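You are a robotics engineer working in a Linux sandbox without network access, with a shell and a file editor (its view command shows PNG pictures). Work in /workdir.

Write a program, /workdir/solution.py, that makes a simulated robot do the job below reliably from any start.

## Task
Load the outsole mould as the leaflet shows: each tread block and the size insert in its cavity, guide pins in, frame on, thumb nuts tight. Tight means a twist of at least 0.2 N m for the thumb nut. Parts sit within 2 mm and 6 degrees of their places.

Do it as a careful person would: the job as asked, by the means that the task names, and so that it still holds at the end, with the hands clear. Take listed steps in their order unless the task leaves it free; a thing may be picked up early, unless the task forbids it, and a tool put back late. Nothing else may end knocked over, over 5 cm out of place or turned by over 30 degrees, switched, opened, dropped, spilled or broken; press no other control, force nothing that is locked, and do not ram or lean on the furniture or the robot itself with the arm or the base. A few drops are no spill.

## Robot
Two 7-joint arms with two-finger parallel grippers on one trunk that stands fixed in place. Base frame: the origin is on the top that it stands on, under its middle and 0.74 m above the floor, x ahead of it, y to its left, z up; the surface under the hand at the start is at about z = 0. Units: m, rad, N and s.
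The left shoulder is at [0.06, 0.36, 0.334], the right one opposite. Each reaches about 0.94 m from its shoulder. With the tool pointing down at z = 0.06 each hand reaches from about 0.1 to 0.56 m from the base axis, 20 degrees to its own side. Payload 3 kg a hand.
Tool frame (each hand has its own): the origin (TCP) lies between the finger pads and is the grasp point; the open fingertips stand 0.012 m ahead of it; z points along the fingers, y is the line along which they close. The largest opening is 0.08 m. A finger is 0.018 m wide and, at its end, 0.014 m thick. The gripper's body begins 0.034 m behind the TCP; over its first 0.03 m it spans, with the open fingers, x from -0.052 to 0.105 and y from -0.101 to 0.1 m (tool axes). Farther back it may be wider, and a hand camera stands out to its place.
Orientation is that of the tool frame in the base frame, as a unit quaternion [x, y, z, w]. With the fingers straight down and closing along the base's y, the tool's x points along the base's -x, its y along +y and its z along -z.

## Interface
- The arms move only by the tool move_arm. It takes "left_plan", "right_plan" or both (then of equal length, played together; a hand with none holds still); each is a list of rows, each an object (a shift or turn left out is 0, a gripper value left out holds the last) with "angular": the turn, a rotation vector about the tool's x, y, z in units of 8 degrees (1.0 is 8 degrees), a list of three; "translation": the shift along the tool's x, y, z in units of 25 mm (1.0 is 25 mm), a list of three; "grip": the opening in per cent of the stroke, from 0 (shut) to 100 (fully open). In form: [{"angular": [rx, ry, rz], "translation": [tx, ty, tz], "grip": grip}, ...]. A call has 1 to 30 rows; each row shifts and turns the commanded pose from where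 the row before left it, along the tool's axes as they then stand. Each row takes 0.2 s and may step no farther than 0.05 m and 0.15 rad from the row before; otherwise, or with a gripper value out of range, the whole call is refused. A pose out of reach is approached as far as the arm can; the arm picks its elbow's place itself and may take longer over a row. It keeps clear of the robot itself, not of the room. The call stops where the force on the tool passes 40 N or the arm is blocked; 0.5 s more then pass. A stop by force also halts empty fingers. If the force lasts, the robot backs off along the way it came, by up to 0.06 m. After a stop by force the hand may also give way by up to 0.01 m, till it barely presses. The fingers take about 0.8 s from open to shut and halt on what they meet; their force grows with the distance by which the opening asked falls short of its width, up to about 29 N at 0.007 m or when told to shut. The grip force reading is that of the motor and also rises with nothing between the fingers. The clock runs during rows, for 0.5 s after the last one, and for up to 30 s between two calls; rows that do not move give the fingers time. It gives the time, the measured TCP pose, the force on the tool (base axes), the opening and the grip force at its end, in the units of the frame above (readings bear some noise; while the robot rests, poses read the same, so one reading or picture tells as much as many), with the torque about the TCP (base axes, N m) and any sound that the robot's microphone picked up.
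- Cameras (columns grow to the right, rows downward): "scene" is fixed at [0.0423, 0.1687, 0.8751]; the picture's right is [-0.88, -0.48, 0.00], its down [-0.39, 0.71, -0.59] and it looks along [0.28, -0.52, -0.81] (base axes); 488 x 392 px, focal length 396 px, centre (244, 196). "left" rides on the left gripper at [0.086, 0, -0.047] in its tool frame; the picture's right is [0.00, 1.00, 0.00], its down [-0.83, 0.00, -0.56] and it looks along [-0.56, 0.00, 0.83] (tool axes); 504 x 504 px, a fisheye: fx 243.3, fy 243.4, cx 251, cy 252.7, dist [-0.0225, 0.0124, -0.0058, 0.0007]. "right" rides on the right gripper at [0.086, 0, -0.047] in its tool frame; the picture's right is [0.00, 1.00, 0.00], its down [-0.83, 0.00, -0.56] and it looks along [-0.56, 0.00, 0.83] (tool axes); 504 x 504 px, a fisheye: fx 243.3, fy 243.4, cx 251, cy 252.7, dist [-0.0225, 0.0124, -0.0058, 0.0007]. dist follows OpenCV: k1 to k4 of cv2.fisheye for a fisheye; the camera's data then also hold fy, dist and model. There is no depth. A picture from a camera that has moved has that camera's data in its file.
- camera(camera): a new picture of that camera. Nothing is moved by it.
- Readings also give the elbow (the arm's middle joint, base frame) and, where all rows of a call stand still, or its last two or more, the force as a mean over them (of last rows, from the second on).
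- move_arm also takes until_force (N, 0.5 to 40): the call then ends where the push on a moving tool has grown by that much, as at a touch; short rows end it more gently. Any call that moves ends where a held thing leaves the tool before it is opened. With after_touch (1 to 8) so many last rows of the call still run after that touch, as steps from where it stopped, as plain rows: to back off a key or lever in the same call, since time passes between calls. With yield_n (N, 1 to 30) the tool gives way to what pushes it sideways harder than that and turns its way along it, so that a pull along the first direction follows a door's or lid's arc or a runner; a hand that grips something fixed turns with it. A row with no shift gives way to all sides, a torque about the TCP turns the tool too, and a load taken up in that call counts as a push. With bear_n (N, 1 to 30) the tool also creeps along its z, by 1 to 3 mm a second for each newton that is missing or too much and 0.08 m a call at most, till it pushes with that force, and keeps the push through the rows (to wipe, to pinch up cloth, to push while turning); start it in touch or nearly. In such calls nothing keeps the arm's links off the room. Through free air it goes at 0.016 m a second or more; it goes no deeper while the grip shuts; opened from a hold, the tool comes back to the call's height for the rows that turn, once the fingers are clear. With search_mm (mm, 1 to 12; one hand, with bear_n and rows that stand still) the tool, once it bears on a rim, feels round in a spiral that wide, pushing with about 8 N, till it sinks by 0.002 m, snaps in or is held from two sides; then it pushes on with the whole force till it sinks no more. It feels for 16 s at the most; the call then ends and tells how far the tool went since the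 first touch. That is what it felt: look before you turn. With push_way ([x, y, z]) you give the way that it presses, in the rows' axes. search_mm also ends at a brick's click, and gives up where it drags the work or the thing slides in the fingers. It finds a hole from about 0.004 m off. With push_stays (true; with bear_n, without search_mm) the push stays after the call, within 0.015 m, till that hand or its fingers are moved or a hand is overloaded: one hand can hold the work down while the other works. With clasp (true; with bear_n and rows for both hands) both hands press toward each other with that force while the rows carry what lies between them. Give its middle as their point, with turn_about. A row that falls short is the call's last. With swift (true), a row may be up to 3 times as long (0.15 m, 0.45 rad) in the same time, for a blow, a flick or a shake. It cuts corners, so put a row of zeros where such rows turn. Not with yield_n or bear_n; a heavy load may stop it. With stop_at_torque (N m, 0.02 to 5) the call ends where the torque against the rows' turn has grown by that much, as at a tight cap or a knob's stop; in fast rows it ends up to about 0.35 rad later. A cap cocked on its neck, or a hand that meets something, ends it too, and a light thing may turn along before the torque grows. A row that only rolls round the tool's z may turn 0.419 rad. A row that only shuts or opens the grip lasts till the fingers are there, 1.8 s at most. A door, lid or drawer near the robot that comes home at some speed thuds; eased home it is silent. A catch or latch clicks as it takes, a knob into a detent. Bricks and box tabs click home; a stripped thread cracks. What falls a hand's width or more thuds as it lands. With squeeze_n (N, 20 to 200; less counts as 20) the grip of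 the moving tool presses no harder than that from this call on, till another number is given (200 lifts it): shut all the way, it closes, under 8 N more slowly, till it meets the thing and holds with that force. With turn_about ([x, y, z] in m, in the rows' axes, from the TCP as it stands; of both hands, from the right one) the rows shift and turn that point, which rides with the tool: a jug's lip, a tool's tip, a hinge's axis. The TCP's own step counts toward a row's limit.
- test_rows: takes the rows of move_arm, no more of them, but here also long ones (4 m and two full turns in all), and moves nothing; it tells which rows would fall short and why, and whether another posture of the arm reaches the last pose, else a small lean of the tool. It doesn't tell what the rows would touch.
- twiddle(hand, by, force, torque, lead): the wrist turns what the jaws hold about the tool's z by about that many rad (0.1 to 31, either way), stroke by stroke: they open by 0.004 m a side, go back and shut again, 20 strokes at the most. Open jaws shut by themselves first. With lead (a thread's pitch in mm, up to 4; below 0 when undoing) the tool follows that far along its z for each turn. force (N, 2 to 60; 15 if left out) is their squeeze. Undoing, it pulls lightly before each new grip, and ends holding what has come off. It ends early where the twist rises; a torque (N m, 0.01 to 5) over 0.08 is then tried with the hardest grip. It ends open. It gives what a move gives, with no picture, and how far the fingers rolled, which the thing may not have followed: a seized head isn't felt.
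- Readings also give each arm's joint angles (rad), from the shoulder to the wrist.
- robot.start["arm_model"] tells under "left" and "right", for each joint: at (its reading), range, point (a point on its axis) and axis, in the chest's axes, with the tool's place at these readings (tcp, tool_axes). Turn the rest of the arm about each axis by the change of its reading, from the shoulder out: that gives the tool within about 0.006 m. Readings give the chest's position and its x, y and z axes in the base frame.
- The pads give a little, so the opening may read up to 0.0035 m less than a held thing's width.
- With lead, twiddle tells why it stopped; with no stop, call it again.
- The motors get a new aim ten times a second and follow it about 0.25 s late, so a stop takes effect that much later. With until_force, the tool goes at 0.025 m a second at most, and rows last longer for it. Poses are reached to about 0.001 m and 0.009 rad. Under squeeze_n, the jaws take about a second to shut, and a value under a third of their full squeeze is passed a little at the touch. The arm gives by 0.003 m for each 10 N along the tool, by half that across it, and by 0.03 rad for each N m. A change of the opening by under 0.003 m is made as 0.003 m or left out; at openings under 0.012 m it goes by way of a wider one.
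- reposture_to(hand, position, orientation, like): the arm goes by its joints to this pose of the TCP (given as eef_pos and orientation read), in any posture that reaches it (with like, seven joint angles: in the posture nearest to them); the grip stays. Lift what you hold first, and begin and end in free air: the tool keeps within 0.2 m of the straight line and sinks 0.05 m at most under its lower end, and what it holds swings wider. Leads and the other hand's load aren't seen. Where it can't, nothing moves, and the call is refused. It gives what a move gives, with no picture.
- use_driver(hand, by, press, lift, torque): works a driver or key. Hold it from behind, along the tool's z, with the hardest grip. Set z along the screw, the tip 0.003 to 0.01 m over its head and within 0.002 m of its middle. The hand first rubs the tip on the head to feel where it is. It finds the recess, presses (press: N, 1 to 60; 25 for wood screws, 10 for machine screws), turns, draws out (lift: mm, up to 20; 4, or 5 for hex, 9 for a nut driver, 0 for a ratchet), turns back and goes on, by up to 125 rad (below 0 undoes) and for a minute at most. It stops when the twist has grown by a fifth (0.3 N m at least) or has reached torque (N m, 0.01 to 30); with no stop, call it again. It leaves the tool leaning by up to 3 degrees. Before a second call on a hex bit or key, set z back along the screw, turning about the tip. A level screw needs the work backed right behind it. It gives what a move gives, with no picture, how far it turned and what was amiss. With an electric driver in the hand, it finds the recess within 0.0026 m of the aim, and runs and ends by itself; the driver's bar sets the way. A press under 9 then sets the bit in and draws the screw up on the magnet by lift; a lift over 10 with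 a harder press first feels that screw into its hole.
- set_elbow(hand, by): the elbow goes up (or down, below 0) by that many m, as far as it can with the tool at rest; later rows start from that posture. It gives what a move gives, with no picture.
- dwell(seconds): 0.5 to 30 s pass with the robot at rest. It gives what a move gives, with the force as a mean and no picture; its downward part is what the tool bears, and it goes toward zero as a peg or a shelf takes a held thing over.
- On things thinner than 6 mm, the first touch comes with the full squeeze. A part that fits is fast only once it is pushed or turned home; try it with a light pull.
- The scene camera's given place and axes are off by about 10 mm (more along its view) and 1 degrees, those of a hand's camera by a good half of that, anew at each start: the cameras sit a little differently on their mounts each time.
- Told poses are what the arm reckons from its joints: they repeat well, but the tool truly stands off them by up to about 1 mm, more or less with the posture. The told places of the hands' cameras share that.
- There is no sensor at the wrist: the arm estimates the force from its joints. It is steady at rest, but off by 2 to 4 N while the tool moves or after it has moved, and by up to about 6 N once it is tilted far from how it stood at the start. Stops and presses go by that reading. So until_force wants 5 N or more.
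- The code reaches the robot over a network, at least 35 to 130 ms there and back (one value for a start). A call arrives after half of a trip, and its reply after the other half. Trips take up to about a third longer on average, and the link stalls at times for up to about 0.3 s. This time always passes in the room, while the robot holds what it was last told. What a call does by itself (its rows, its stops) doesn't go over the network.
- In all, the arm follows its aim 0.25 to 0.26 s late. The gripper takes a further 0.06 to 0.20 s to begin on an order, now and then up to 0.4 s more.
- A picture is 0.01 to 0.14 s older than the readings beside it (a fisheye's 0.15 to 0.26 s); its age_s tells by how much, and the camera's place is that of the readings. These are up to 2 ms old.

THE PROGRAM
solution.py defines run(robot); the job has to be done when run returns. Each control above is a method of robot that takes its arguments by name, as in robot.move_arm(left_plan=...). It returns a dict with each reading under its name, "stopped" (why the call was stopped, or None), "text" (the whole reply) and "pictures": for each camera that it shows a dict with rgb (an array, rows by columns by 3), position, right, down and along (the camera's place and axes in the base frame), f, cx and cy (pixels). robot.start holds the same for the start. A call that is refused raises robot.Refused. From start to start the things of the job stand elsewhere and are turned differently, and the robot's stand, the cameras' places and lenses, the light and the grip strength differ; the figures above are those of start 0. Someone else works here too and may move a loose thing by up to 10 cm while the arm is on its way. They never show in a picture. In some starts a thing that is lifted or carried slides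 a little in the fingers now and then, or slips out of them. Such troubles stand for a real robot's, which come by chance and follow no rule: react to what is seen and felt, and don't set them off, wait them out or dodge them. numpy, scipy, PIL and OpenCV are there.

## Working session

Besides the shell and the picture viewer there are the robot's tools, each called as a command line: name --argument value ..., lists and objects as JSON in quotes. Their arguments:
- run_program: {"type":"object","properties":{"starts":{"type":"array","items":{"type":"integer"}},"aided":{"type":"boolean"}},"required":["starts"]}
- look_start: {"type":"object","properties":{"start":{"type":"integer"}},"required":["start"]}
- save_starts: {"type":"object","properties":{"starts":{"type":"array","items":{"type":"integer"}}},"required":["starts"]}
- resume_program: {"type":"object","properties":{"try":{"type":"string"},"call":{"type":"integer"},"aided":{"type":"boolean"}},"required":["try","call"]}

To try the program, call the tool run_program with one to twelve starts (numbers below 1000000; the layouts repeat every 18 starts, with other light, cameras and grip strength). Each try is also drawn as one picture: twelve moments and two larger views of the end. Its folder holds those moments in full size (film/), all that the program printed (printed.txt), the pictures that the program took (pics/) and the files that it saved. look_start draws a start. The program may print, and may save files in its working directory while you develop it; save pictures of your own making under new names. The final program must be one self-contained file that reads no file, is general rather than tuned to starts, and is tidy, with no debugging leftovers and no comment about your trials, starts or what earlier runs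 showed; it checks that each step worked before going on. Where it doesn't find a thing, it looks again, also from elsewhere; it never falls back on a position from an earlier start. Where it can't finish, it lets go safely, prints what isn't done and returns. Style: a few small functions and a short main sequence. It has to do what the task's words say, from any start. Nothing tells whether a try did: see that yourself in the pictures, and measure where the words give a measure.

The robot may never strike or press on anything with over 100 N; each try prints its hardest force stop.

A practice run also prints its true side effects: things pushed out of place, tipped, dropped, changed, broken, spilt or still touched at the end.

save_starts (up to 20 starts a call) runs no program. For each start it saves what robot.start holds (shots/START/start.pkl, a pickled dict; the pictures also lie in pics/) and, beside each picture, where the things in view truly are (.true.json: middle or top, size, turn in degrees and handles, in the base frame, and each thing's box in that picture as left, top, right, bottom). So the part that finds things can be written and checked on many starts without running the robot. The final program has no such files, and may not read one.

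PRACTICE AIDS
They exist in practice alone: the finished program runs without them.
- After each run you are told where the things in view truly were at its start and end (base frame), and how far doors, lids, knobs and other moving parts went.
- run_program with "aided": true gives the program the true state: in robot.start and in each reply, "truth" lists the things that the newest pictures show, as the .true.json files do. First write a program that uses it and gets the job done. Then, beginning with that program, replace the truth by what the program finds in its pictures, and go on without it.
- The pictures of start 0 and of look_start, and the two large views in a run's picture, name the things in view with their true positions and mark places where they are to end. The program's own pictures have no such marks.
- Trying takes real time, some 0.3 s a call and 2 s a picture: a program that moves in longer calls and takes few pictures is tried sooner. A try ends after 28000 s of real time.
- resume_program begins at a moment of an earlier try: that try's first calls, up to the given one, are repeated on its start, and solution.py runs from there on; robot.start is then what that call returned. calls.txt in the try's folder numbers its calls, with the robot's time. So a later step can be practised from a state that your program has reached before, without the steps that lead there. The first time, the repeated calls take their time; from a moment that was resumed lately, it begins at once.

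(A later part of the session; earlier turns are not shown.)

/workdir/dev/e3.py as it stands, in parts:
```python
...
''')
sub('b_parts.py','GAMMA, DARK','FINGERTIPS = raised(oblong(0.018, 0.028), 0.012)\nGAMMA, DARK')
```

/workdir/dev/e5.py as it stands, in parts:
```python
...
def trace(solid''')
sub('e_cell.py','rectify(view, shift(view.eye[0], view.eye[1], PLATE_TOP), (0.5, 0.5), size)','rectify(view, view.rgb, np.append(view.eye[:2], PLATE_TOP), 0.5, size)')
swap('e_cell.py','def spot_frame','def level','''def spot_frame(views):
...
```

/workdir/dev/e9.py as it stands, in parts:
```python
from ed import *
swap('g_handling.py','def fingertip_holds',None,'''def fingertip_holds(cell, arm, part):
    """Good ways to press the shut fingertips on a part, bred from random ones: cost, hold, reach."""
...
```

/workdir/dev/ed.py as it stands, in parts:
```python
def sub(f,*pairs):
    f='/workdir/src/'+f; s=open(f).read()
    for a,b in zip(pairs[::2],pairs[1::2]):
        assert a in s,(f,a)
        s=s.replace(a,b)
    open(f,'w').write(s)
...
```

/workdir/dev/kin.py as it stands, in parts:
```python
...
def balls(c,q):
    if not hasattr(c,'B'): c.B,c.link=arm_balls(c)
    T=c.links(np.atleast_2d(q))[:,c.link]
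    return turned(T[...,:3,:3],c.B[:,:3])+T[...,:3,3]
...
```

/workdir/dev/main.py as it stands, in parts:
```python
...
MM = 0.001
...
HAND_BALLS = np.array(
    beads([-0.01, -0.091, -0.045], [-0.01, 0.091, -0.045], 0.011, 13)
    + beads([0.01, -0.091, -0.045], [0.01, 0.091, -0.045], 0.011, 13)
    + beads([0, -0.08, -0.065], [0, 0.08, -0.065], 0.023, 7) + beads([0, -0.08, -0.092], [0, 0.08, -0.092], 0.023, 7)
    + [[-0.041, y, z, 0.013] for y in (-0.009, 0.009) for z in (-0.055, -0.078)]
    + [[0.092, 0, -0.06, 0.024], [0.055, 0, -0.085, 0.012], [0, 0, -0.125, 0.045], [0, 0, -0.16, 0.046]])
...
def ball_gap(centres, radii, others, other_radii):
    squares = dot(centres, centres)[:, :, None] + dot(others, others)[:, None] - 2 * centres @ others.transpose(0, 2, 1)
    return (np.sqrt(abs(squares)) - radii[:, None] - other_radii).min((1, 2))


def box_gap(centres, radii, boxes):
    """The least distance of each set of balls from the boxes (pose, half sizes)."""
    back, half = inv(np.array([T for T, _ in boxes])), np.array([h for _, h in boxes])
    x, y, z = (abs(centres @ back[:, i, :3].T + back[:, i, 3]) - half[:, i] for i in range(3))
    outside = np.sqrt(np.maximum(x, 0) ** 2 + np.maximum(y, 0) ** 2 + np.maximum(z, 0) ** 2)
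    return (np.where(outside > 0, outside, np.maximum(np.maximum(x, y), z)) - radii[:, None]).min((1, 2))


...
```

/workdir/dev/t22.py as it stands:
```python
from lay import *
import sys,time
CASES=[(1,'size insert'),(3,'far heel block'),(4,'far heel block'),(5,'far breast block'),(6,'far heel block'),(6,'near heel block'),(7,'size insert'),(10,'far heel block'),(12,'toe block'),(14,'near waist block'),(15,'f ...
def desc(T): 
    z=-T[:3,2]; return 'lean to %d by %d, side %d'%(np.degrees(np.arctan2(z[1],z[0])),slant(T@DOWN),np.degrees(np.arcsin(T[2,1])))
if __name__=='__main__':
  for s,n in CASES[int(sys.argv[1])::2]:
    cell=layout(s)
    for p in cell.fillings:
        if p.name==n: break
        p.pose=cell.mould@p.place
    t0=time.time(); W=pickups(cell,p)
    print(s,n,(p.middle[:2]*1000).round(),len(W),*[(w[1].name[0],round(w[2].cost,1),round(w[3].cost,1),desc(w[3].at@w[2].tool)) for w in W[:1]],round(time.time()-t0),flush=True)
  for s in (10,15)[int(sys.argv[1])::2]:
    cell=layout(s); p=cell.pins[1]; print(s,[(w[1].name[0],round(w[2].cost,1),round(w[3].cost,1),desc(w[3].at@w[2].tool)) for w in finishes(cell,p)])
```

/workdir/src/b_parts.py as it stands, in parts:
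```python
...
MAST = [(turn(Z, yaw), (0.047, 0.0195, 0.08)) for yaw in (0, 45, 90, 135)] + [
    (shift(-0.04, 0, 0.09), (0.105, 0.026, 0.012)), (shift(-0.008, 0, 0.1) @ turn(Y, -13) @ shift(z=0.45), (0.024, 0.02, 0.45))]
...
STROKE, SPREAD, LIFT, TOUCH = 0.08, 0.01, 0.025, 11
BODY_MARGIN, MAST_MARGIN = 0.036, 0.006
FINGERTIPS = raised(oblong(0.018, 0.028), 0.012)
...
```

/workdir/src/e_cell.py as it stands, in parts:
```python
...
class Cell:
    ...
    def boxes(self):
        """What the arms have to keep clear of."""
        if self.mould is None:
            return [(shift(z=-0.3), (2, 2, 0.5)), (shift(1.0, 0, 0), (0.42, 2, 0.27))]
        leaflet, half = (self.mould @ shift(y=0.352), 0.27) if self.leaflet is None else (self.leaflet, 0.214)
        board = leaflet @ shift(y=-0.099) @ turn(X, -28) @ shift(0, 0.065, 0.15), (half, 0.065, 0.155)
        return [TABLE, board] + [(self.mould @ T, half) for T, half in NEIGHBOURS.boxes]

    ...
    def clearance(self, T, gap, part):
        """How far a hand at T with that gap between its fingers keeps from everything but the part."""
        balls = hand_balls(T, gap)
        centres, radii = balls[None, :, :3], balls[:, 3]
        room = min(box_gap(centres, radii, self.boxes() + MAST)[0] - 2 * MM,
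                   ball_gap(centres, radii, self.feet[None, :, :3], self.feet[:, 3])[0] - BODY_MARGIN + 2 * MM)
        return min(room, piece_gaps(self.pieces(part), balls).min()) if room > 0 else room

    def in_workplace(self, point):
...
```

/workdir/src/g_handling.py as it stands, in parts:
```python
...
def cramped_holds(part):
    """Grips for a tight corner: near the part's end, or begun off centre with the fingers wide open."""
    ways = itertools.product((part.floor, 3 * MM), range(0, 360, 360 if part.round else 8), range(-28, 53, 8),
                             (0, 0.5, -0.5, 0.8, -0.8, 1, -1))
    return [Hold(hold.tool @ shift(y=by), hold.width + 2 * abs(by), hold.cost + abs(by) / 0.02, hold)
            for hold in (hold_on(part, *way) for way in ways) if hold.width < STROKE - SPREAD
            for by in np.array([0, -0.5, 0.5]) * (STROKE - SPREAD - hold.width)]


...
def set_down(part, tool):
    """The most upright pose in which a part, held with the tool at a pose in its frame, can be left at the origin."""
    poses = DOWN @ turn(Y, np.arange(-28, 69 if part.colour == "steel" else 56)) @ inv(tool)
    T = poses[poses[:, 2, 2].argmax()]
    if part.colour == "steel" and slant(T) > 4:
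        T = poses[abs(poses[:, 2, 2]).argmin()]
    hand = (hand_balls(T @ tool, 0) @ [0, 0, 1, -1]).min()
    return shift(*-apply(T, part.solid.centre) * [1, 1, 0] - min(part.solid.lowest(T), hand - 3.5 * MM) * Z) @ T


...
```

```bash
cd /workdir && cat src/f_search.py src/h_moves.py src/i_frame.py
```

```text
# ---------------------------------------------------------------- finding the parts

def sightings(cell, views):
    """Patches that may be loose parts, each as the nearest view shows it: colour, point, view."""
    found, kept = [], []
    for view in views:
        found += [(*patch, view) for patch in patches(view, np.append(view.eye[:2], 10 * MM), 0.85 * view.eye[2])]
    fixed = LEAFLET.placed(cell.leaflet) + NEIGHBOURS.placed(cell.mould) + FITTINGS.placed(cell.mould)[2:4]
    for colour, point, view in sorted(found, key=lambda f: np.linalg.norm(f[1] - f[2].eye)):
        hiding = fixed + (MOULD.placed(cell.mould) if colour in ("grey", "black") else [])
        if (cell.in_workplace(point) and not crosses(hiding, point[None], view.eye)[0]
                and all(colour != other[0] or np.linalg.norm(point - other[1]) > 0.015 for other in kept)):
            kept.append((colour, point, view))
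    return kept


def explained(cell, colour, point, view):
    """Whether the line of sight through a point meets a known part of that colour."""
    return any(np.linalg.norm(np.cross(unit(point - view.eye), part.middle - point)) < 0.016
               for part in cell.parts if part.colour == colour and part.pose is not None)


def assign(cell, part, T):
    """Note a part's pose; what was thought to lie there is somewhere else."""
    lowest = part.solid.lowest(T)
    part.pose = shift(z=-lowest) @ T if lowest < 2.5 * MM else T
    for other in cell.kin(part.colour):
        if other is not part and other.pose is not None and np.linalg.norm(other.middle - part.middle) < 0.014:
            other.pose = None


def notice(cell, views):
    """Note the blocks that stand plainly in the views; gives the other patches, likeliest first."""
    tried = []
    for colour, point, view in sightings(cell, views):
        if cell.kin(colour) and not explained(cell, colour, point, view):
            tried.append((*recognise(cell.kin(colour), point, view)[0], (colour, point, view)))
    noted, puzzles = set(), []
    for share, T, part, sighting in sorted(tried, key=lambda t: -t[0]):
        if share > 0.7 and not part.round and part not in noted:
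            assign(cell, part, T)
            noted.add(part)
            print(f'   noticed {part.name} {share:.2f}', (apply(inv(cell.mould), part.middle) * 1000).round())  #DBG
        else:
            puzzles.append(sighting)
    return puzzles


def other_side(cell, point, distance, views):
    """A slanting view of a point from a side that none of the views was taken from."""
    return cell.peek(point, distance, tilts=(0, 14, 28, 42, -20), aslants=(36, 52, 12), unlike=views)


def plausible(cell, part, T, views):
    """Whether a part at a pose would rest on something, lie inside nothing and have the colour that the views show."""
    points, middle, pieces = apply(T, part.solid.points), apply(T, part.core), cell.pieces(part)
    balls, inner = np.pad(points, ((0, 0), (0, 1))), middle + 0.5 * (points - middle)
    tints = np.concatenate([hues(view.sample(view.rgb, view.project(inner)[None]))[part.colour][0, view.shows(inner)]
                            for view in views])
    return (min(piece_gaps(pieces, balls).min(), points[:, 2].min()) < 4 * MM and tints.sum() > 0.4 * len(tints)
            and piece_gaps(pieces, balls[points[:, 2] > points[:, 2].mean()]).min() > -2 * MM)


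def identify(cell, parts, points, views, least):
    """Note which of the parts lies at the first of the points where the views show one with that share of its edges."""
    for point in points:
        near = [view.behind(cell.pieces(), point, 0.03) for view in views]
        for share, T, part in puzzle_out(parts, point, near):
            print(f'   examined {part.name} {share:.2f} slant {slant(T):.0f}', (apply(inv(cell.mould) @ T, part.solid.centre) * 1000).round(1), len(views), plausible(cell, part, T, near), truth_of(part, T))  #DBG
            if share > least and plausible(cell, part, T, near):
                return assign(cell, part, T)
            if share <= least: break  #DBG


def examine(cell, colour, point, view):
    """Look closely at a patch from several sides and note the part that it is."""
    if crosses(MOULD.placed(cell.mould), point[None], view.eye)[0]:
        point = point + (view.eye - point) * 0.018 / (view.eye[2] - point[2])
    views, points = [], []
    for _ in range(3):
        view = other_side(cell, point, 0.16, views)
        near = view and sorted((p for c, p in patches(view, point, 0.03) if c == colour), key=lambda p: np.linalg.norm(p - point))
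        if not near:
            break
        views.append(view)
        points.append(near[0])
        point = meeting_point(views, points)
    if views:
        identify(cell, [part for part in cell.kin(colour) if part.pose is None], [point], views, 0.4)


def clear_up(cell, puzzles, wanted):
    for colour, point, view in puzzles:
        if any(part.colour == colour and part.pose is None for part in wanted) and not explained(cell, colour, point, view):
            examine(cell, colour, point, view)


def glance(cell, part, point):
    """Look for a part round a point by its colour."""
    view = cell.peek(point * [1, 1, 0], 0.25) if part not in cell.pins else None
    if view:
        clear_up(cell, notice(cell, [view]), [part])


def hunt(cell, part, point):
    """Look for a part round a point by the edges that nothing known explains."""
    views = []
    for _ in range(3):
        views += filter(None, [other_side(cell, point * [1, 1, 0], 0.22, views)])
    if len(views) < 2:
        return
    if part is cell.frame:
        T, share = max((spot_frame(views[i:] + views[:i]) for i in range(2)), key=lambda f: f[1])
        print('   frame', round(share, 2), fmt(inv(cell.mould) @ T), truth_of(part, T))  #DBG
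        part.pose = T if share > 0.5 else None
        return
    known = [(MOULD, cell.mould), (MOULD, shift(z=-6 * MM) @ cell.mould), (FITTINGS, cell.mould)]
    known += [(other.solid, other.pose) for other in cell.parts if other.pose is not None]
    known += [(FRAME, shift(z=-8 * MM) @ cell.frame.pose)] if cell.frame.pose is not None else []
    for view in views:
        view.screens += LEAFLET.placed(cell.leaflet) + NEIGHBOURS.placed(cell.mould)
    views = [view.without(known) for view in views]
    points = [p for p in oddities(views, point, 0.15) if cell.in_workplace(p)]
    identify(cell, [part], points[:4], views, 0.5)


def find(cell, part):
    """Make sure of where a part is: look round where it was last, then all over the table."""
    lookouts = [apply(cell.mould, np.array([u, v, 0])) for u, v in LOOKOUTS]
    for points in ([part.last] * (part.last is not None), lookouts):
        for search, point in itertools.product([hunt] if part is cell.frame else [glance, hunt], points):
            if part.pose is None:
                search(cell, part, point)
    if part.pose is None:
        part.stuck, part.last = part.last is None, None
        raise Trouble("it is not to be seen")


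def survey(cell):
    """Find everything on the table."""
    views = [view for view in (cell.peek(apply(cell.mould, np.array([u, v, 0])), 0.28) for u, v in LOOKOUTS) if view]
    cell.leaflet = max((fit(LEAFLET, cell.mould @ shift(u, 0.352), views, (8, 8, 0, 0, 0, 2), (6, 4, 2.5, 1.5))
                        for u in np.arange(-0.1, 0.101, 0.01)), key=lambda f: f[1])[0]
    T, share = spot_frame([min(views, key=lambda view: np.linalg.norm(view.eye - apply(cell.mould, 0.16 * Y)))])
    print('frame', round(share, 2), as_six(inv(cell.mould) @ T) * 1000, 'leaflet', as_six(inv(cell.mould) @ cell.leaflet) * 1000)  #DBG
    cell.frame.pose = T if share > 0.5 else None
    for pin, stand in zip(cell.pins, PIN_STANDS):
        pin.pose = cell.mould @ shift(*np.multiply(stand, MM))
    clear_up(cell, notice(cell, views), cell.fillings + cell.nuts)
    for part in cell.parts:
        with contextlib.suppress(Trouble):
            find(cell, part)
        part.stuck = False


# ---------------------------------------------------------------- picking up and setting down

PITCH, THREAD, TIGHT = 1.3 * MM, 8 * MM, 0.3


def confirm(cell, part, at, view):
    """The exact pose of a part that a close view should show at a pose; notes it if it lies otherwise."""
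    middle = apply(at, part.solid.centre)
    view = view.behind(cell.pieces(part), middle, 0.04)
    if upright(at) and not part.round:
        share, T, seen = recognise(cell.kin(part.colour), middle + (10 * MM - part.solid.centre[2]) * Z, view)[0]
    else:
        shifts = np.array([(x, y, 0) for x in range(-5, 6) for y in range(-5, 6)]) * MM
        slack = (3, 3, 0.7, 0.5, 0.5, 0) if upright(at) else (3, 3, 0.7, 3, 3, 6)
        (T, share), seen = settle(part, trace(part.solid, at, [view], shifts)[1], [view], slack), part
    print(f'   confirm {seen.name} {share:.2f}', fmt(inv(at) @ T), truth_of(part, T))  #DBG
    part.lose()
    if share > (0.6 if upright(at) and not part.round else 0.45):
        assign(cell, seen, T)
    if part.pose is None or np.any(np.greater(apart(at, T), (0.004, 6))):
        raise Trouble("it is not where it was seen")
    return T


def grasp(part, arm, hold, at):
    """Lower the open fingers round a part at a pose and shut them on it."""
    T, final = at @ hold.tool, hold.outcome or hold
    part.lose()
    arm.move(shift(z=LIFT) @ T, rest=2, gap=hold.width + SPREAD)
    width = arm.grip(0) if arm.feel(T, step=0.004) < 2.5 * MM else 0
    print(f'   grip {width * 1000:.1f} of {final.width * 1000:.1f}', fmt(inv(T) @ arm.tool))  #DBG
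    if not max(0.5 * final.width, 4 * MM) < width < final.width + 4 * MM:
        arm.grip(hold.width + SPREAD)
        arm.shunned.append(T)
        raise Trouble("it is not between the fingers")
    held = inv(arm.tool) @ T @ inv(final.tool)
    held[1, 3] = inv(final.tool)[1, 3]
    arm.load = Load(part, final, held)


def take(cell, part, arm, hold, begin):
    """Go to a part, look at it once more and grip it."""
    cell.use(arm)
    arm.approach(begin.posture)
    if arm.gap < hold.width + SPREAD - 2 * MM:
        arm.grip(hold.width + SPREAD)
    at = confirm(cell, part, begin.at, arm.look())
    if cell.clearance(at @ hold.tool, hold.width + SPREAD, part) < -0.5 * MM:
        raise Trouble("the fingers have no room there")
    grasp(part, arm, hold, at)


def set_aside(cell, arm, end):
    """Set the held part down on the table."""
    part, hold, held = arm.load
    arm.approach(end.posture)
    T = end.at @ inv(held)
    arm.move(shift(z=LIFT) @ T, shift(z=0.01) @ T)
    arm.feel(T, beyond=1 * MM)
    arm.grip(hold.width + SPREAD)
    part.pose = level(end.at) if slant(end.at) < 30 else end.at
    if not upright(part.pose):
        part.lose()


def line_up(cell, arm, end):
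    """Bring the held part above its place; gives that place as the arm reckons it, by a look at the mould or frame."""
    part, _, held = arm.load
    arm.approach(end.posture)
    view = arm.look()
    solid, T = (FRAME, cell.frame.pose) if cell.frame.done else (MOULD, cell.mould)
    view.screens += part.solid.placed(view.tool @ held) + [
        piece for other in cell.parts if other.done and other is not cell.frame for piece in other.solid.placed(other.pose)]
    seen, share = fit(solid, T, [view], (1.5, 1.5, 1, 0.2, 0.2, 0.5), (3, 2, 1.5))
    print(f'   mould {share:.2f}', fmt(inv(T) @ seen))  #DBG
    return seen @ inv(T) @ end.at if share > 0.4 else end.at


def probes(arm, goal):
    """The tool's poses that put its load at a goal: as it was gripped, then as if it had slid between the pads."""
    T = goal @ inv(arm.load.pose)
    return [shift(*slide * MM * np.cross(T[:3, 1], Z)) @ T for slide in (0, 2.5, -2.5, 5, -5)]


def height_over(arm, T, point):
    """Press the shut fingertips, turned as at T, on a point; gives how far above it they meet something."""
    T = touching(T, point)
    above = max(arm.aim[2, 3] - T[2, 3], 0.009)
    arm.move(shift(z=T[2, 3] + above - arm.aim[2, 3]) @ arm.aim, shift(z=above) @ T, step=0.02, rest=1)
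    arm.grip(0)
    return arm.feel(T, beyond=3 * MM, step=0.0015)


def seated(part, arm, goal, tool):
    """Feel whether the top of a part stands as high as it does in its place."""
    height = height_over(arm, tool, apply(goal, part.top * Z))
    print(f'   height {height * 1000:.1f} tilt {slant(tool @ DOWN):.0f}', arm.reading('force'), truth_of(part, goal))  #DBG
    return abs(height) < 2 * MM


def fell_home(cell, part):
    """Feel whether a part that was lost above its place has dropped into it."""
    goal = cell.mould @ part.place
    if part.pose is None and part.last is not None and np.linalg.norm((part.last - goal[:3, 3])[:2]) < 0.03:
        for _, arm, hold, end in finishes(cell, part)[:1]:
            cell.use(arm)
            arm.approach(end.posture)
            if seated(part, arm, end.at, end.at @ hold.tool):
                part.pose, part.done = end.at, True


def insert(cell, arm, end):
    """Set the held part into its place in the mould; takes it up again if it does not sit."""
    part, hold, _ = arm.load
    goal, depth = line_up(cell, arm, end), PLATE_TOP - part.place[2, 3]
    tries = probes(arm, goal)
    arm.move(shift(z=LIFT) @ tries[0])
    for T in tries:
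        arm.move(shift(z=depth + 7 * MM) @ T, step=0.02)
        height = arm.feel(T, beyond=2 * MM)
        print(f'   down {height * 1000:.1f}', fmt(inv(goal) @ arm.tool @ arm.load.pose), arm.reading('force'), truth_of(part, goal))  #DBG
        if height < 0.4 * depth:
            break
        arm.move(shift(z=depth + 7 * MM) @ T)
    else:
        raise Trouble("it does not go in")
    arm.grip(hold.width + SPREAD)
    part.lose(apply(goal, part.solid.centre))
    if not seated(part, arm, goal, T):
        arm.move(shift(z=0.01) @ arm.aim)
        grasp(part, arm, hold, shift(z=max(height, 0)) @ T @ inv(hold.tool))
        raise Trouble("it does not sit in its place")
    part.pose, part.done = end.at, True


def stroke(arm, goal, tool, start, stop, height, **stops):
    """Turn the tool round a stud from one angle to another (degrees, clockwise)."""
    angles = np.linspace(start, stop, int(np.ceil(abs(stop - start) / 15)) + 1)
    return arm.move(*(shift(z=height) @ goal @ turn(Z, -angle) @ tool for angle in angles), **stops)


def start_thread(arm, goal, sweep):
    """Set the held nut on its stud and turn it till it resists a light pull."""
    tries = probes(arm, goal)
    arm.move(shift(z=LIFT) @ tries[0])
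    for T in tries:
        arm.move(shift(z=THREAD + 6 * MM) @ T, step=0.02)
        arm.feel(shift(z=THREAD) @ T, beyond=1.5 * MM)
        print('   down', fmt(inv(goal) @ arm.tool @ arm.load.pose), arm.reading('force'), truth_of(arm.load.part, goal))  #DBG
        stroke(arm, goal, inv(goal) @ T, 0, sweep, THREAD - 1.5 * MM)
        low = arm.tool[2, 3]
        arm.move(shift(z=5.5 * MM) @ arm.aim, step=0.002)
        print('   pull', round((arm.tool[2, 3] - low) * 1000, 1), arm.reading('force'), truth_of(arm.load.part, goal))  #DBG
        if arm.tool[2, 3] - low < 2.5 * MM:
            arm.move(shift(z=-4.5 * MM) @ arm.aim)
            return
        stroke(arm, goal, inv(goal) @ T, sweep, 0, THREAD + 6 * MM)
    raise Trouble("it does not take the thread")


def screw_on(cell, arm, end):
    """Start the held nut on its stud and turn it, stroke by stroke, till the wrist meets the torque twice running."""
    part, hold, _ = arm.load
    goal = line_up(cell, arm, end)
    start_thread(arm, goal, end.sweep)
    part.pose, part.stuck = end.at, True
    angle, turned, stops = end.sweep, 0, 0
    while True:
        turned += angle
        height = max(THREAD - 1.5 * MM - PITCH * turned / 360, 0)
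        arm.grip(hold.width + SPREAD)
        stroke(arm, goal, hold.tool, angle, 0, height)
        if stops >= 2 and angle < 40 or turned > 9 * 360:
            break
        arm.grip(0)
        stops = (stops + 1) * stroke(arm, goal, hold.tool, 0, end.sweep, height, stop_at_torque=TIGHT)
        angle = (30 - heading(inv(goal) @ arm.tool @ inv(hold.tool))) % 360 - 30
        print(f'   stroke {turned:.0f} +{angle:.0f}', stops, round(arm.gap * 1000, 1), arm.reading('force'), arm.reading('ft_torque'), fmt(inv(arm.aim) @ arm.tool))  #DBG
    if stops < 2 or not seated(part, arm, goal, goal @ hold.tool):
        raise Trouble("it does not come tight on the frame")
    part.done = True


# ---------------------------------------------------------------- the frame, carried with both hands

END_RAILS = np.array([(-141.7, 0.1, 1.5), (141.5, 4.5, 1.5)]) * MM
RAIL_WIDTH, CARRY_HEIGHT, FRAME_DROPS = 27 * MM, 0.062, (3.5 * MM, 13.5 * MM)


def move_both(cell, targets, step=0.02, rest=0, **stops):
    """Move both tools straight to their targets, in step with each other."""
    count = max(len(rows_between(arm.aim, T, step)) for arm, T in zip(cell.arms, targets))
    plans = {f"{arm.name}_plan": rows_between(arm.aim, T, step, count) + [{}] * rest for arm, T in zip(cell.arms, targets)}
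    for arm, T in zip(cell.arms, targets):
        arm.aim = T
    return cell.call("move_arm", **plans, **stops)


def grip_both(cell, gap):
    for arm in cell.arms:
        arm.load = None
    cell.call("move_arm", **{f"{arm.name}_plan": [{"grip": 100 * gap / STROKE}] for arm in cell.arms})


def carry(cell, T, **options):
    """Move the held frame to a pose."""
    return move_both(cell, [T @ inv(arm.load.pose) for arm in cell.arms], **options)


def frame_way(start, goal):
    """The frame's poses from where it is lifted to above its place."""
    first, last = level(start, max(CARRY_HEIGHT, start[2, 3] + 0.02)), level(goal, CARRY_HEIGHT)
    six = as_six(inv(first) @ last)
    return [first @ nudge(six * share) for share in np.linspace(0, 1, 2 + int(abs(six[5]) / 0.2))]


def frame_plan(cell):
    """For each arm, the tool's pose on its end of the frame and its posture above that end."""
    start, goal = cell.frame.pose, cell.mould @ cell.frame.place
    way = [shift(z=0.07) @ start, start, *frame_way(start, goal), shift(z=0.01) @ goal]
    tools = [[(shift(*rail + 9 * MM * np.sin(np.radians(tilt)) * Z) @ hand_pose((0, 0, 0), yaw, tilt) @ shift(z=-0.012), tilt / 40)
              for yaw in (90, 270) for tilt in (0, 15, 28)] for rail in END_RAILS]
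    best = (np.inf,)
    for (tool, poor), (other, other_poor) in itertools.product(*tools):
        if poor + other_poor < best[0] and min(cell.clearance(start @ T, RAIL_WIDTH + SPREAD, cell.frame) for T in (tool, other)) > 0:
            cost, path = cell.arms[0].postures_for([T @ tool for T in way])
            if path is not None:
                other_cost, other_path = cell.arms[1].postures_for([T @ other for T in way], path)
                if other_path is not None:
                    best = cheapest(best, (cost + other_cost + poor + other_poor, (tool, other), (path[0], other_path[0])))
    print('   frame plan', best[0], [(round(heading(T)), round(slant(T @ DOWN))) for T in best[1]] if len(best) > 1 else None)  #DBG
    if len(best) == 1:
        raise Trouble("it is out of reach")
    return best[1:]


def take_frame(cell):
    """Grip the frame by both its ends; gives the pose from which it is taken."""
    frame, start = cell.frame, cell.frame.pose
    tools, postures = frame_plan(cell)
    cell.use(cell.arms[0])
    for arm, q in zip(cell.arms, postures):
        arm.approach(q)
    grip_both(cell, RAIL_WIDTH + SPREAD)
    fits = [fit(FRAME, start, [arm.look()], (3, 3, 0.5, 0.3, 0.3, 1)) for arm in cell.arms]
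    for T, share in fits:  #DBG
        print(f'   frame {share:.2f}', fmt(inv(start) @ T))  #DBG
    frame.lose()
    if any(share < 0.5 or apart(T, start)[0] > 0.006 for T, share in fits):
        raise Trouble("it is not where it was seen")
    grips = [T @ tool for (T, _), tool in zip(fits, tools)]
    move_both(cell, [shift(z=LIFT) @ T for T in grips])
    if all(arm.feel(T, step=0.004) < 2.5 * MM for arm, T in zip(cell.arms, grips)):
        grip_both(cell, 0)
    print('   gaps', [arm.gap for arm in cell.arms], [arm.reading('force') for arm in cell.arms])  #DBG
    if any(abs(arm.gap - RAIL_WIDTH) > 4 * MM for arm in cell.arms):
        grip_both(cell, RAIL_WIDTH + SPREAD)
        raise Trouble("it is not between the fingers")
    for arm, tool in zip(cell.arms, tools):
        arm.load = Load(frame, Hold(tool, RAIL_WIDTH, 0), inv(tool))
    return start


def load_frame(cell):
    """Carry the frame over the guide pins and let it down on them; puts it back if it does not go on."""
    frame, goal = cell.frame, cell.mould @ cell.frame.place
    start = take_frame(cell)
    way = frame_way(start, goal)
    for T in way + [shift(z=0.034) @ goal]:
        carry(cell, T)
    carry(cell, shift(z=FRAME_DROPS[1]) @ goal, step=0.0015, until_force=TOUCH)
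    heights = [(arm.tool @ arm.load.pose)[2, 3] - goal[2, 3] for arm in cell.arms]
    print('   down', np.multiply(heights, 1000), [fmt(inv(goal) @ arm.tool @ arm.load.pose) for arm in cell.arms], [arm.reading('force') for arm in cell.arms])  #DBG
    if max(heights) > FRAME_DROPS[1] + 6 * MM:
        for T in way[::-1] + [shift(z=8 * MM) @ start]:
            carry(cell, T)
        carry(cell, start, step=0.002, until_force=TOUCH)
        grip_both(cell, RAIL_WIDTH + SPREAD)
        frame.pose = start
        raise Trouble("it does not go over the pins")
    carry(cell, goal @ shift(*END_RAILS[1] * X + FRAME_DROPS[1] * Z) @ turn(Y, -2) @ shift(*-END_RAILS[1] * X),
          step=0.0015, until_force=TOUCH)
    tools = [goal @ arm.load.hold.tool for arm in cell.arms]
    for arm in cell.arms:
        arm.grip(RAIL_WIDTH + 6 * MM)
    frame.lose(goal[:3, 3])
    for _ in range(3):
        heights = [height_over(arm, T, apply(goal, rail * (X + Y) + frame.top * Z)) for arm, T, rail in zip(cell.arms, tools, END_RAILS)]
        print('   heights', np.multiply(heights, 1000), truth_of(frame, goal))  #DBG
        if max(np.abs(heights)) < 2 * MM:
            frame.pose, frame.done = goal, True
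            return
    raise Trouble("it does not lie flat on the mould")
```

```bash
cd /workdir && cat dev/ed.py && cat dev/t46.py && cat dev/t19.py && cat src/y_debug.py && cat dev/harness.py
```

```text
def sub(f,*pairs):
    f='/workdir/src/'+f; s=open(f).read()
    for a,b in zip(pairs[::2],pairs[1::2]):
        assert a in s,(f,a)
        s=s.replace(a,b)
    open(f,'w').write(s)
def swap(f,start,end,new):
    """replace from the text `start` up to (not including) `end` (None = end of file)"""
    f='/workdir/src/'+f; s=open(f).read(); a=s.index(start); b=len(s) if end is None else s.index(end,a+1)
    open(f,'w').write(s[:a]+new+s[b:])
from lay import *
from t22 import desc
import time
for s,n,uv in [(3,'far heel block',0),(4,'far heel block',0),(6,'far heel block',0),(6,'near heel block',0),(15,'far front block',0),(15,'near front block',0),(11,'size insert',(-.261,.399))]:
    cell=layout(s)
    for p in cell.fillings:
        if p.name==n: break
        p.pose=cell.mould@p.place; p.done=True
    if uv: p.pose=cell.mould@shift(*uv)@turn(Z,20)
    t0=time.time(); a=any_pickups(cell,p,False); r=any_pickups(cell,p,True)
    print(s,n,(p.middle[:2]*1000).round(),len(a),len(r),round(time.time()-t0), [o.name for o in neighbours(cell,p,p.middle)])
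    for c,arm,h,b in r[:3]: print('    ',round(c,1),arm.name,desc(b.at@h.tool),'w %.0f of %.0f'%(h.width*1e3,h.outcome.width*1e3),'room %.1f'%(cell.clearance(b.at@h.tool,h.width+SPREAD,p)*1e3),round(b.cost,1))
from lay import *
from t22 import desc
import sys,time
def hd(h): return round(slant(h.tool@DOWN))
for s in map(int,sys.argv[1:]):
    cell=layout(s); t0=time.time(); out=[]
    for n in cell.nuts:
        if n.pose is not None and n.middle[2]>.02: n.pose=None
    for p in cell.fillings+cell.pins:
        if p.pose is None: out.append('?'); continue
        W=finishes(cell,p)
        if not W: out.append('NOPLACE'); continue
        r=direct_plan(cell,p,p.pose,W,W[0][0]+2.5)
        if r: out.append('%s%.1f+%.1f%s'%(r[0].name[0],r[2].cost,r[3].cost,'t%d'%hd(r[1]) if hd(r[1]) else ''))
        else:
            t1=time.time(); r=relay_plan(cell,p,W,False)
            if r: out.append('[%s%.1f t%d %.0fs]'%(r[0].name[0],r[2].cost,hd(r[1]),time.time()-t1))
            else:
                r=relay_plan(cell,p,(),False) or relay_plan(cell,p,(),True)
                out.append('\n   CRAMPED(%s %s %s)'%(p.name,(p.middle[:2]*1000).round(),r and (r[0].name,desc(r[2].at@r[1].tool),'z %.0f w %.0f/%.0f'%(r[1].tool[2,3]*1e3,r[1].width*1e3,(r[1].outcome or r[1]).width*1e3),round(r[1].cost,1),round(r[2].cost,1),round(time.time()-t1))))
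        p.pose=cell.mould@p.place
    print(s,truth.Y0[s],' '.join(out),round(time.time()-t0),flush=True)
def fmt(T):  #DBG
    s = as_six(T)  #DBG
    return '[%.1f %.1f %.1f | %.1f %.1f %.1f]' % (*s[:3] * 1000, *np.degrees(s[3:]))  #DBG
def truth_of(part, T):  #DBG
    things = [t for t in REC.truth or [] if isinstance(t, dict)]  #DBG
    if not things: return ''  #DBG
    c = apply(T, part.solid.centre)  #DBG
    t = min(things, key=lambda t: np.linalg.norm(c - t['centre']))  #DBG
    if np.linalg.norm(c - t['centre']) > 0.03: return 'TRUE none'  #DBG
    return 'TRUE %s yaw %.0f tilt %s' % (((t['centre'] - c) * 1000).round(1), (t['yaw'] - heading(T) + 180) % 360 - 180, t['tilt'])  #DBG
def mark(cell, text):  #DBG
    import harness  #DBG
    print(text, 'call', REC.n, 't', round(REC.clock))  #DBG
    harness.checkpoint(REC, cell)  #DBG
import pickle,time,shutil,traceback,sys
import numpy as np
class Rec:
    def __init__(s,robot):
        s._r=robot; s.start=robot.start; s.Refused=robot.Refused; s._f=open('calls.pkl','wb'); pickle.dump(robot.start,s._f); s.n=0; s.real=0; s.states={}; s.dir='.'; s.truth=robot.start.get('truth'); s.clock=0
    def __getattr__(s,name):
        def f(**kw):
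            t=time.time(); s.n+=1
            try: o=getattr(s._r,name)(**kw)
            except s.Refused as e:
                pickle.dump((name,kw,str(e)),s._f); print('   REFUSED',s.n,name,e); raise
            finally: s.real+=time.time()-t
            pickle.dump((name,kw,dict(o)),s._f); s._f.flush()
            if 'truth' in o: s.truth=o['truth']
            s.clock=o.get('clock',s.clock)
            return o
        return f
def state_of(cell):
    return dict(mould=cell.mould,leaflet=cell.leaflet,active=cell.active.name,parts={p.name:{k:v for k,v in vars(p).items() if k in('pose','done','last')} for p in cell.parts},
                arms={a.name:dict(mount=a.mount,aim=a.aim) for a in cell.arms})
def restore(cell,s):
    cell.mould,cell.leaflet=s['mould'],s['leaflet']
    for p in cell.parts: vars(p).update(s['parts'][p.name])
    for a in cell.arms:
        vars(a).update(s['arms'][a.name])
        if a.name==s['active']: cell.active=a
def checkpoint(rec,cell):
    rec.states[rec.n]=state_of(cell); pickle.dump(rec.states,open(rec.dir+'/states.pkl','wb'))
def resumed(robot,r,main):
    d,n=open('/workdir/dev/resume.txt').read().split()[:2]; n=int(n); d='/workdir/runs/'+d
    st,calls=load(d); now=dict(robot.start); r.start=st; r._f.seek(0); r._f.truncate(); pickle.dump(st,r._f)
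    for c in calls[:n]: pickle.dump(c,r._f)
    r.n=n; cell=main.Cell(r)
    for c in calls[:n]:
        if c[0]!='camera' and isinstance(c[2],dict): cell.readings.update(c[2])
    cell.readings.update(now); old=pickle.load(open(d+'/states.pkl','rb')); r.states={k:v for k,v in old.items() if k<=n}; restore(cell,old[n]); main.carry_on(cell)
def run(robot):
    shutil.copy('/workdir/dev/main.py','main_used.py')
    import main
    np.set_printoptions(precision=2,suppress=True,linewidth=200)
    r=Rec(robot); t=time.time(); main.REC=r
    out=sys.stdout; sys.stdout=open('log.txt','w',buffering=1)
    try: main.run(r) if robot.start.get('clock',1)==0 else resumed(robot,r,main)
    except Exception: traceback.print_exc(file=sys.stdout)
    finally:
        sys.stdout.close(); sys.stdout=out
        print(''.join(open('log.txt').readlines()[-2:])[-300:],'real %.0f s, in calls %.0f s'%(time.time()-t,r.real))
class Refused(Exception): pass
class Done(BaseException): pass
def load(d):
    f=open(d+'/calls.pkl','rb'); start=pickle.load(f); calls=[]
    while True:
        try: calls.append(pickle.load(f))
        except Exception: return start,calls
class Replay:
    Refused=Refused
    def __init__(s,d,upto=10**9): s.start,s.calls=load(d); s.n=0; s.states={}; s.dir=d; s.upto=upto; s.truth=s.start.get('truth'); s.clock=0
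    def __getattr__(s,name):
        def f(**kw):
            if s.n>=min(len(s.calls),s.upto): raise Done()
            nm,k,o=s.calls[s.n]; s.n+=1
            if nm!=name: print('replay diverged at',s.n,nm,name); raise Done()
            if isinstance(o,str): raise Refused(o)
            s.truth=o.get('truth',s.truth); s.clock=o.get('clock',s.clock); return o
        return f
```

```bash
cd /workdir && cat src/c_vision.py
```

```text
# ---------------------------------------------------------------- pictures

NORMALS = circle(1, corners=16)[:8]


class View:
    """One picture, the camera's pose and what stands between the camera and the scene."""

    def __init__(self, picture, mount=np.eye(4)):
        axes = np.column_stack([picture["right"], picture["down"], picture["along"]])
        self.told = pose(Rotation.from_matrix(axes).as_matrix(), picture["position"])
        self.pose = self.told @ mount
        self.screens = []
        self.rgb = picture["rgb"].astype(np.float32)
        self.light = (self.rgb / 255) ** GAMMA
        self.focal = np.array([picture["f"], picture.get("fy", picture["f"])])
        self.middle = np.array([picture["cx"], picture["cy"]])
        self.dist = picture.get("dist")

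    def ridges(self):
        """For each of the NORMALS and each pixel, how plainly an edge runs across that normal there."""
        tone = cv2.GaussianBlur(np.log(self.rgb + 12), (0, 0), 1.0)
        right, down = np.gradient(tone, axis=(1, 0))
        across = np.array([np.sqrt(dot(slope, slope)) for slope in (x * right + y * down for x, y in NORMALS.tolist())])
        return np.sqrt((across - np.roll(across, 4, 0)).clip(0))

    @property
    def eye(self):
        return self.pose[:3, 3]

    def project(self, points):
        c = (points - self.eye) @ self.pose[:3, :3]
        r = np.hypot(c[..., 0], c[..., 1]) + 1e-12
        a = np.arctan2(r, c[..., 2])
        bent = np.tan(a.clip(0, 1.5)) if self.dist is None else a * np.polyval([*self.dist[::-1], 1], a.clip(0, 1.5) ** 2)
        return self.middle + self.focal * c[..., :2] * (bent / r)[..., None]

    def sample(self, image, pixels):
        pixels = pixels.astype(np.float32)
        return cv2.remap(image, pixels[..., 0], pixels[..., 1], cv2.INTER_CUBIC)

    def shows(self, points):
        """Which points lie in the picture with nothing known in front of them."""
        pixels = self.project(points)
        seen = ((pixels > 6) & (pixels < np.array(self.rgb.shape[1::-1]) - 7)).all(-1)
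        if self.dist is not None:
            seen &= np.linalg.norm(pixels - self.middle, axis=-1) < 1.04 * self.focal[0]
        seen[seen] = ~crosses(self.screens, points[seen], self.eye)
        return seen

    def behind(self, pieces, point, radius):
        """The same view, knowing of those of the pieces that may hide something round a point."""
        view = copy.copy(self)
        sight = np.column_stack([np.linspace(point, self.eye, 20), np.linspace(radius, 0.01, 20)])
        view.screens = self.screens + list(itertools.compress(pieces, piece_gaps(pieces, sight) < 0))
        return view

    def edges(self, solid, T):
        """The solid's visible edge points, their pixels, the edges' normals in the picture and their weights."""
        points, ways, weight = solid.edges(apply(inv(T), self.eye))
        seen = self.shows(apply(T, points))
        points, ways, weight = points[seen], ways[seen], weight[seen]
        pixels = self.project(apply(T, points))
        along = unit(self.project(apply(T, points + ways * 0.1 * MM)) - pixels)
        return points, pixels, along[:, ::-1] * [1, -1], weight

    def without(self, things):
        """The same view with the edges of known things (solids and their poses) taken out of its ridges."""
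        view, known = copy.copy(self), np.zeros(self.ridges.shape, np.uint8)
        for solid, T in things:
            _, pixels, normals, _ = self.edges(solid, T)
            known[(abs(normals @ NORMALS.T).argmax(1), *pixels.round().astype(int).T[::-1])] = 1
        view.ridges = self.ridges * (maximum_filter(known, (5, 7, 7), mode="wrap") == 0)
        return view

    def find_edges(self, pixels, normals, reach):
        """How far along each normal the plainest edge lies (px), and its contrast."""
        steps = np.arange(-reach - 1, reach + 1.01, 0.25)
        line = self.sample(self.light, pixels[:, None] + steps[:, None] * normals[:, None])
        change = np.linalg.norm(line[:, 4:] - line[:, :-4], axis=-1)
        contrast = (change / (np.linalg.norm(line[:, 4:] + line[:, :-4], axis=-1) / 2 + DARK))[:, 1:-1]
        before, at, after, steps = change[:, :-2], change[:, 1:-1], change[:, 2:], steps[3:-3]
        peak = (at >= before) & (at > after)
        best = np.arange(len(at)), (peak * np.sqrt(contrast) * np.exp(-0.5 * (steps / reach) ** 2)).argmax(1)
        fine = 0.125 * (before - after)[best] / np.minimum((before - 2 * at + after)[best], -1e-9)
        return steps[best[1]] + fine.clip(-0.2, 0.2), (contrast * peak)[best]

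    def meet(self, solid, T, lag, reach):
        """The solid's edge points, the picture's edges next to them, their normals, weights and sureness."""
        points, pixels, normals, weight = self.edges(solid, T)
        offset, contrast = self.find_edges(pixels + lag, normals, reach) if len(points) else np.zeros((2, 0))
        return points, pixels + lag + offset[:, None] * normals, normals, weight, (contrast / FAINT - 0.5).clip(0, 1)


def fit(solid, T, views, slack, reaches=(4, 2.5, 1.5), about=np.eye(4)):
    """Move a solid till its edges meet those in the views; slack (mm, degrees) is its freedom in the frame `about`.

    Several views may disagree by a pixel or so. Gives the pose and the share of the edges that were met."""
    slack = np.append(np.multiply(slack, np.repeat([MM, np.pi / 180], 3)), [0.4 * (len(views) > 1)] * 2 * len(views))
    free, x, share = np.flatnonzero(slack), np.zeros(len(slack)), 0.0

    def moved(x):
        return T @ about @ nudge(x[:6]) @ inv(about)

    def misses(x):
        now = moved(x)
        return np.concatenate([dot(view.project(apply(now, points)) + lag - found, normals)
                               for view, lag, (points, found, normals, *_) in zip(views, x[6:].reshape(-1, 2), met)])

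    for reach in reaches:
        met = [view.meet(solid, moved(x), lag, reach) for view, lag in zip(views, x[6:].reshape(-1, 2))]
        weights, sure = (np.concatenate([m[i] for m in met]) for i in (3, 4))
        if len(weights) < 12:
            return T, 0.0
        J = np.column_stack([(misses(x + 1e-6 * e) - misses(x)) / 1e-6 for e in np.eye(len(x))[free]])
        for _ in range(3):
            miss = misses(x)
            w = weights * sure / (1 + (miss / (0.25 * reach)) ** 2) ** 2
            H = J.T @ (J * w[:, None]) + np.diag(slack[free] ** -2.0)
            x[free] -= np.linalg.solve(H, J.T @ (w * miss) + x[free] / slack[free] ** 2)
        share = np.average(sure * np.exp(-0.5 * (misses(x) / 0.6) ** 2), weights=weights)
    return moved(x), share


def rectify(view, image, point, half, size):
    """An image of the view laid on a level square round a point (rows along y), which of it shows, and its points."""
    steps = np.arange(-half, half + 1e-9, size)
    grid = point + np.stack([*np.meshgrid(steps, steps), np.zeros((len(steps),) * 2)], -1)
    return view.sample(image, view.project(grid)), view.shows(grid), grid


def hues(rgb):
    """For each of the parts' colours, which pixels may have it."""
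    red, green, blue = np.moveaxis(np.log(rgb.clip(0) + 12), -1, 0)
    warm, yellow = red - green, green - blue
    plain = (abs(warm) < 0.2) & (abs(yellow) < 0.25)
    return {"brass": (yellow > 0.42) & (abs(warm - 0.17) < 0.22), "orange": (yellow > 0.35) & (warm > 0.45),
            "black": plain, "grey": plain, "steel": plain}


def patches(view, point, half):
    """The colours and middles of the part-sized patches round a point, on the level of that point."""
    size = 1.5 * MM
    flat, seen, grid = rectify(view, view.rgb, point, half + 0.04, size)
    flat = cv2.medianBlur(flat.clip(0), 5)
    darker = cv2.morphologyEx(np.log(flat[..., 0] + 12), cv2.MORPH_BLACKHAT, np.ones((35, 35)))
    masks = hues(flat)
    plain = masks.pop("steel")
    masks.update(black=plain & (darker > 0.85), grey=plain & (darker > 0.22) & (darker < 0.9))
    found = []
    for colour, mask in masks.items():
        mask = cv2.morphologyEx((mask & seen).astype(np.uint8), cv2.MORPH_CLOSE, np.ones((3, 3)))
        if colour == "brass":
            mask = binary_fill_holes(mask).astype(np.uint8)
        depth = cv2.GaussianBlur(cv2.distanceTransform(mask, cv2.DIST_L2, 5), (0, 0), 1.5) * size
        peaks = (depth == cv2.dilate(depth, np.ones((15, 15)))) & (depth < 24 * MM)
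        peaks &= depth > (5.5 if colour == "brass" else 8) * MM
        points, weights = grid[depth > 3 * MM], depth[depth > 3 * MM]
        for peak in grid[peaks]:
            for _ in range(3):
                near = np.linalg.norm(points - peak, axis=-1) < 0.024
                peak = np.average(points[near], 0, weights[near])
            if abs(peak - point).max() < half:
                found.append((colour, peak))
    return found


def oddities(views, point, half):
    """The points round a point at which the views agree in showing ridges, plainest first."""
    size, scores, grids = 2 * MM, [], []
    for height in np.arange(5, 40, 5) * MM:
        maps = []
        for view in views:
            flat, seen, grid = rectify(view, (view.ridges.max(0) - 0.22).clip(0, 0.2), np.append(point[:2], height), half, size)
            maps.append(np.where(seen, cv2.GaussianBlur(flat * seen, (0, 0), 4.5), np.nan))
        least, second = np.nan_to_num(np.sort(maps, 0)[:2])
        scores.append(np.sqrt(abs(least * second)))
        grids.append(grid)
    scores = np.array(scores)
    peaks = (scores == maximum_filter(scores, 13)) & (scores > 0.008)
    return np.array(grids)[peaks][np.argsort(-scores[peaks])]


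def trace(solid, T, views, shifts):
    """How well a solid's edges lie on those in the views after the best of the shifts, and its pose then."""
    scores, total = np.zeros(len(shifts)), 12.0
    for view in views:
        _, pixels, normals, weight = view.edges(solid, T)
        lags = view.project(T[:3, 3] + shifts) - view.project(T[:3, 3])
        columns, rows = (pixels + lags[:, None] + 0.5).astype(int).transpose(2, 0, 1)
        places = np.ravel_multi_index((abs(normals @ NORMALS.T).argmax(1), rows, columns), view.ridges.shape, "clip")
        scores += view.ridges.take(places) @ weight
        total += weight.sum()
    return scores.max() / total, shift(*shifts[scores.argmax()]) @ T


def settle(part, T, views, slack=(3, 3, 0.7, 0.5, 0.5, 6), **options):
    """Fit a part with its freedom given in level axes through its middle."""
    return fit(part.solid, T, views, slack, about=inv(T) @ shift(*apply(T, part.solid.centre)), **options)


def best_fits(guesses, views, slack):
    guesses = sorted(guesses, key=lambda guess: -guess[0])[:8]
    return sorted(((*settle(part, T, views, slack)[::-1], part) for _, T, part in guesses), key=lambda f: -f[0])


def recognise(parts, point, view):
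    """The upright parts that best explain the patch at a point, best first: share of the edges met, pose, part."""
    shifts = np.array([(x, y, 0) for x in range(-6, 7, 2) for y in range(-6, 7, 2)]) * MM
    return best_fits([(*trace(part.solid, shift(*point - 10 * MM * Z) @ turn(Z, yaw), [view], shifts), part)
                      for part in parts for yaw in range(0, 360, 360 if part.round else 12)], [view], (3, 3, 0.7, 0.5, 0.5, 6))


def puzzle_out(parts, point, views):
    """Like recognise, for parts that lie anyhow with their middles near a point; needs views from several sides."""
    shifts = np.array(list(itertools.product((-4, -2, 0, 2, 4), repeat=3))) * MM
    leans = [turn(Z, yaw) @ turn(Y, lean) for lean in range(0, 181, 18)
             for yaw in np.linspace(0, 360, int(20 * np.sin(np.radians(lean))) + 1, endpoint=False)]
    return best_fits([(*trace(part.solid, shift(*point) @ lean @ turn(Z, yaw) @ shift(*-part.solid.centre), views, shifts), part)
                      for part in parts for lean in leans for yaw in range(0, 360, 360 if part.round else 20)],
                     views, (3, 3, 3, 10, 10, 10))


def meeting_point(views, points):
    """Where the views' lines of sight through the points come nearest to each other."""
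    across = [np.eye(3) - np.outer(way, way) for way in (unit(p - view.eye) for view, p in zip(views, points))]
    return np.linalg.solve(sum(across) + 0.002 * np.eye(3), sum(A @ p for A, p in zip(across, points)) + 0.002 * points[0])
```

```bash
cd /workdir/dev && python - <<'E'
from ed import *
sub('e_cell.py','''        centres, radii = balls[None, :, :3], balls[:, 3]
        room = min(box_gap(centres, radii, self.boxes() + MAST)[0] - 2 * MM,
                   ball_gap(centres, radii, self.feet[None, :, :3], self.feet[:, 3])[0] - BODY_MARGIN + 2 * MM)
''','''        centres, radii = balls[None, :, :3], balls[:, 3]
        margins = np.where(np.arange(len(balls))[::-1] < len(HAND_BALLS), BODY_MARGIN - 2 * MM, FINGER_MARGIN)
        room = min(box_gap(centres, radii, self.boxes() + MAST)[0] - 2 * MM,
                   ball_gap(centres, radii + margins, self.feet[None, :, :3], self.feet[:, 3])[0])
''')
sub('b_parts.py','BODY_MARGIN, MAST_MARGIN = 0.036, 0.006','BODY_MARGIN, FINGER_MARGIN, MAST_MARGIN = 0.036, 0.008, 0.006')
sub('g_handling.py','range(-28, 53, 8)','range(-28, 61, 8)','np.arange(-28, 69 if part.colour == "steel" else 56)','np.arange(-28, 69 if part.colour == "steel" else 61)')
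E
cd /workdir && ./build.sh && cd dev && cat lay.py t22.py | head -60 && OMP_NUM_THREADS=1 timeout 550 python t46.py
```

```text
from sv import *
import fake,truth
SZ={(39,35,'o'):'far heel block',(41,34,'b'):'far breast block',(41,31,'b'):'near heel block',(39,35,'g'):'near breast block',(41,42,'o'):'far waist block',(41,47,'b'):'far ball block',(43,48,'b'):'near waist block',(37,50,'g'):'near ball block',(34,47,'g'):'far front block',(37,42,'b'):'near front block',(28,64,'o'):'toe block',(22,34,'b'):'size insert'}
def name_of(t): return SZ.get((round(t['size'][0]*1000),round(t['size'][1]*1000),t['name'][0]))
def layout(s):
    tr=truths(s) if s in STARTS else truth.things(s)
    cell=Cell(fake.Fake(s)); cell.mould=shift(.245,truth.Y0[s])@turn(Z,-90); cell.leaflet=cell.mould@shift({0:.027,2:-.021,5:.013}.get(s,0),.353)
    P={p.name:p for p in cell.parts}; nuts=iter(cell.nuts)
    for t in tr:
        p=P.get(name_of(t)) or (next(nuts) if t['name']=='thumb nut' else cell.frame if 'frame' in t['name'] else None)
        if p: p.pose=shift(*t['centre'])@turn(Z,t['yaw'])@turn(X,t['tilt'])@shift(*-p.solid.centre)
    for pin,st in zip(cell.pins,PIN_STANDS): pin.pose=cell.mould@shift(*np.multiply(st,MM))
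    return cell
from lay import *
import sys,time
CASES=[(1,'size insert'),(3,'far heel block'),(4,'far heel block'),(5,'far breast block'),(6,'far heel block'),(6,'near heel block'),(7,'size insert'),(10,'far heel block'),(12,'toe block'),(14,'near waist block'),(15,'far ball block'),(15,'far front block'),(15,'near front block')]
def desc(T): 
    z=-T[:3,2]; return 'lean to %d by %d, side %d'%(np.degrees(np.arctan2(z[1],z[0])),slant(T@DOWN),np.degrees(np.arcsin(T[2,1])))
if __name__=='__main__':
  for s,n in CASES[int(sys.argv[1])::2]:
    cell=layout(s)
    for p in cell.fillings:
        if p.name==n: break
        p.pose=cell.mould@p.place
    t0=time.time(); W=pickups(cell,p)
    print(s,n,(p.middle[:2]*1000).round(),len(W),*[(w[1].name[0],round(w[2].cost,1),round(w[3].cost,1),desc(w[3].at@w[2].tool)) for w in W[:1]],round(time.time()-t0),flush=True)
  for s in (10,15)[int(sys.argv[1])::2]:
    cell=layout(s); p=cell.pins[1]; print(s,[(w[1].name[0],round(w[2].cost,1),round(w[3].cost,1),desc(w[3].at@w[2].tool)) for w in finishes(cell,p)])
3 far heel block [ 622. -305.] 0 28 14 ['near ball block']
     4.4 right lean to -100 by 19, side 0 w 70 of 17 room 2.9 1.4
     4.7 right lean to -116 by 19, side 0 w 70 of 28 room 2.1 1.1
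     4.8 right lean to -100 by 19, side 0 w 70 of 17 room 3.3 1.3
4 far heel block [ 147. -493.] 0 0 18 ['near front block']
6 far heel block [  31. -240.] 0 44 14 []
     4.2 right lean to 63 by 51, side 0 w 17 of 17 room 5.4 1.2
     4.2 right lean to 71 by 51, side 0 w 17 of 17 room 5.1 1.3
     4.5 right lean to 63 by 59, side 0 w 17 of 17 room 2.3 1.2
6 near heel block [620. 214.] 0 73 12 []
     3.8 left lean to 70 by 4, side 0 w 70 of 14 room 2.8 1.6
     4.0 left lean to 109 by 19, side 0 w 70 of 17 room 5.7 0.9
     4.0 left lean to 101 by 19, side 0 w 70 of 17 room 5.6 0.9
15 far front block [ 129. -460.] 0 39 10 ['near front block']
     4.2 right lean to -14 by 59, side 0 w 15 of 15 room 2.3 1.2
     4.2 right lean to -14 by 51, side 0 w 15 of 15 room 3.4 1.5
     4.3 right lean to -22 by 51, side 0 w 15 of 15 room 3.1 1.6
15 near front block [ 133. -533.] 0 47 19 []
     4.3 right lean to -78 by 19, side 0 w 70 of 34 room 2.1 2.0
     4.5 right lean to -78 by 19, side 0 w 70 of 17 room 10.6 1.5
     4.7 right lean to -70 by 19, side 0 w 70 of 17 room 6.6 1.7
11 size insert [642. -89.] 0 14 8 []
     5.0 right lean to 130 by 51, side 0 w 38 of 38 room 2.4 1.4
     5.0 right lean to 130 by 51, side 0 w 38 of 38 room 2.4 1.4
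     5.5 right lean to 138 by 51, side 0 w 70 of 40 room 1.6 1.8
```

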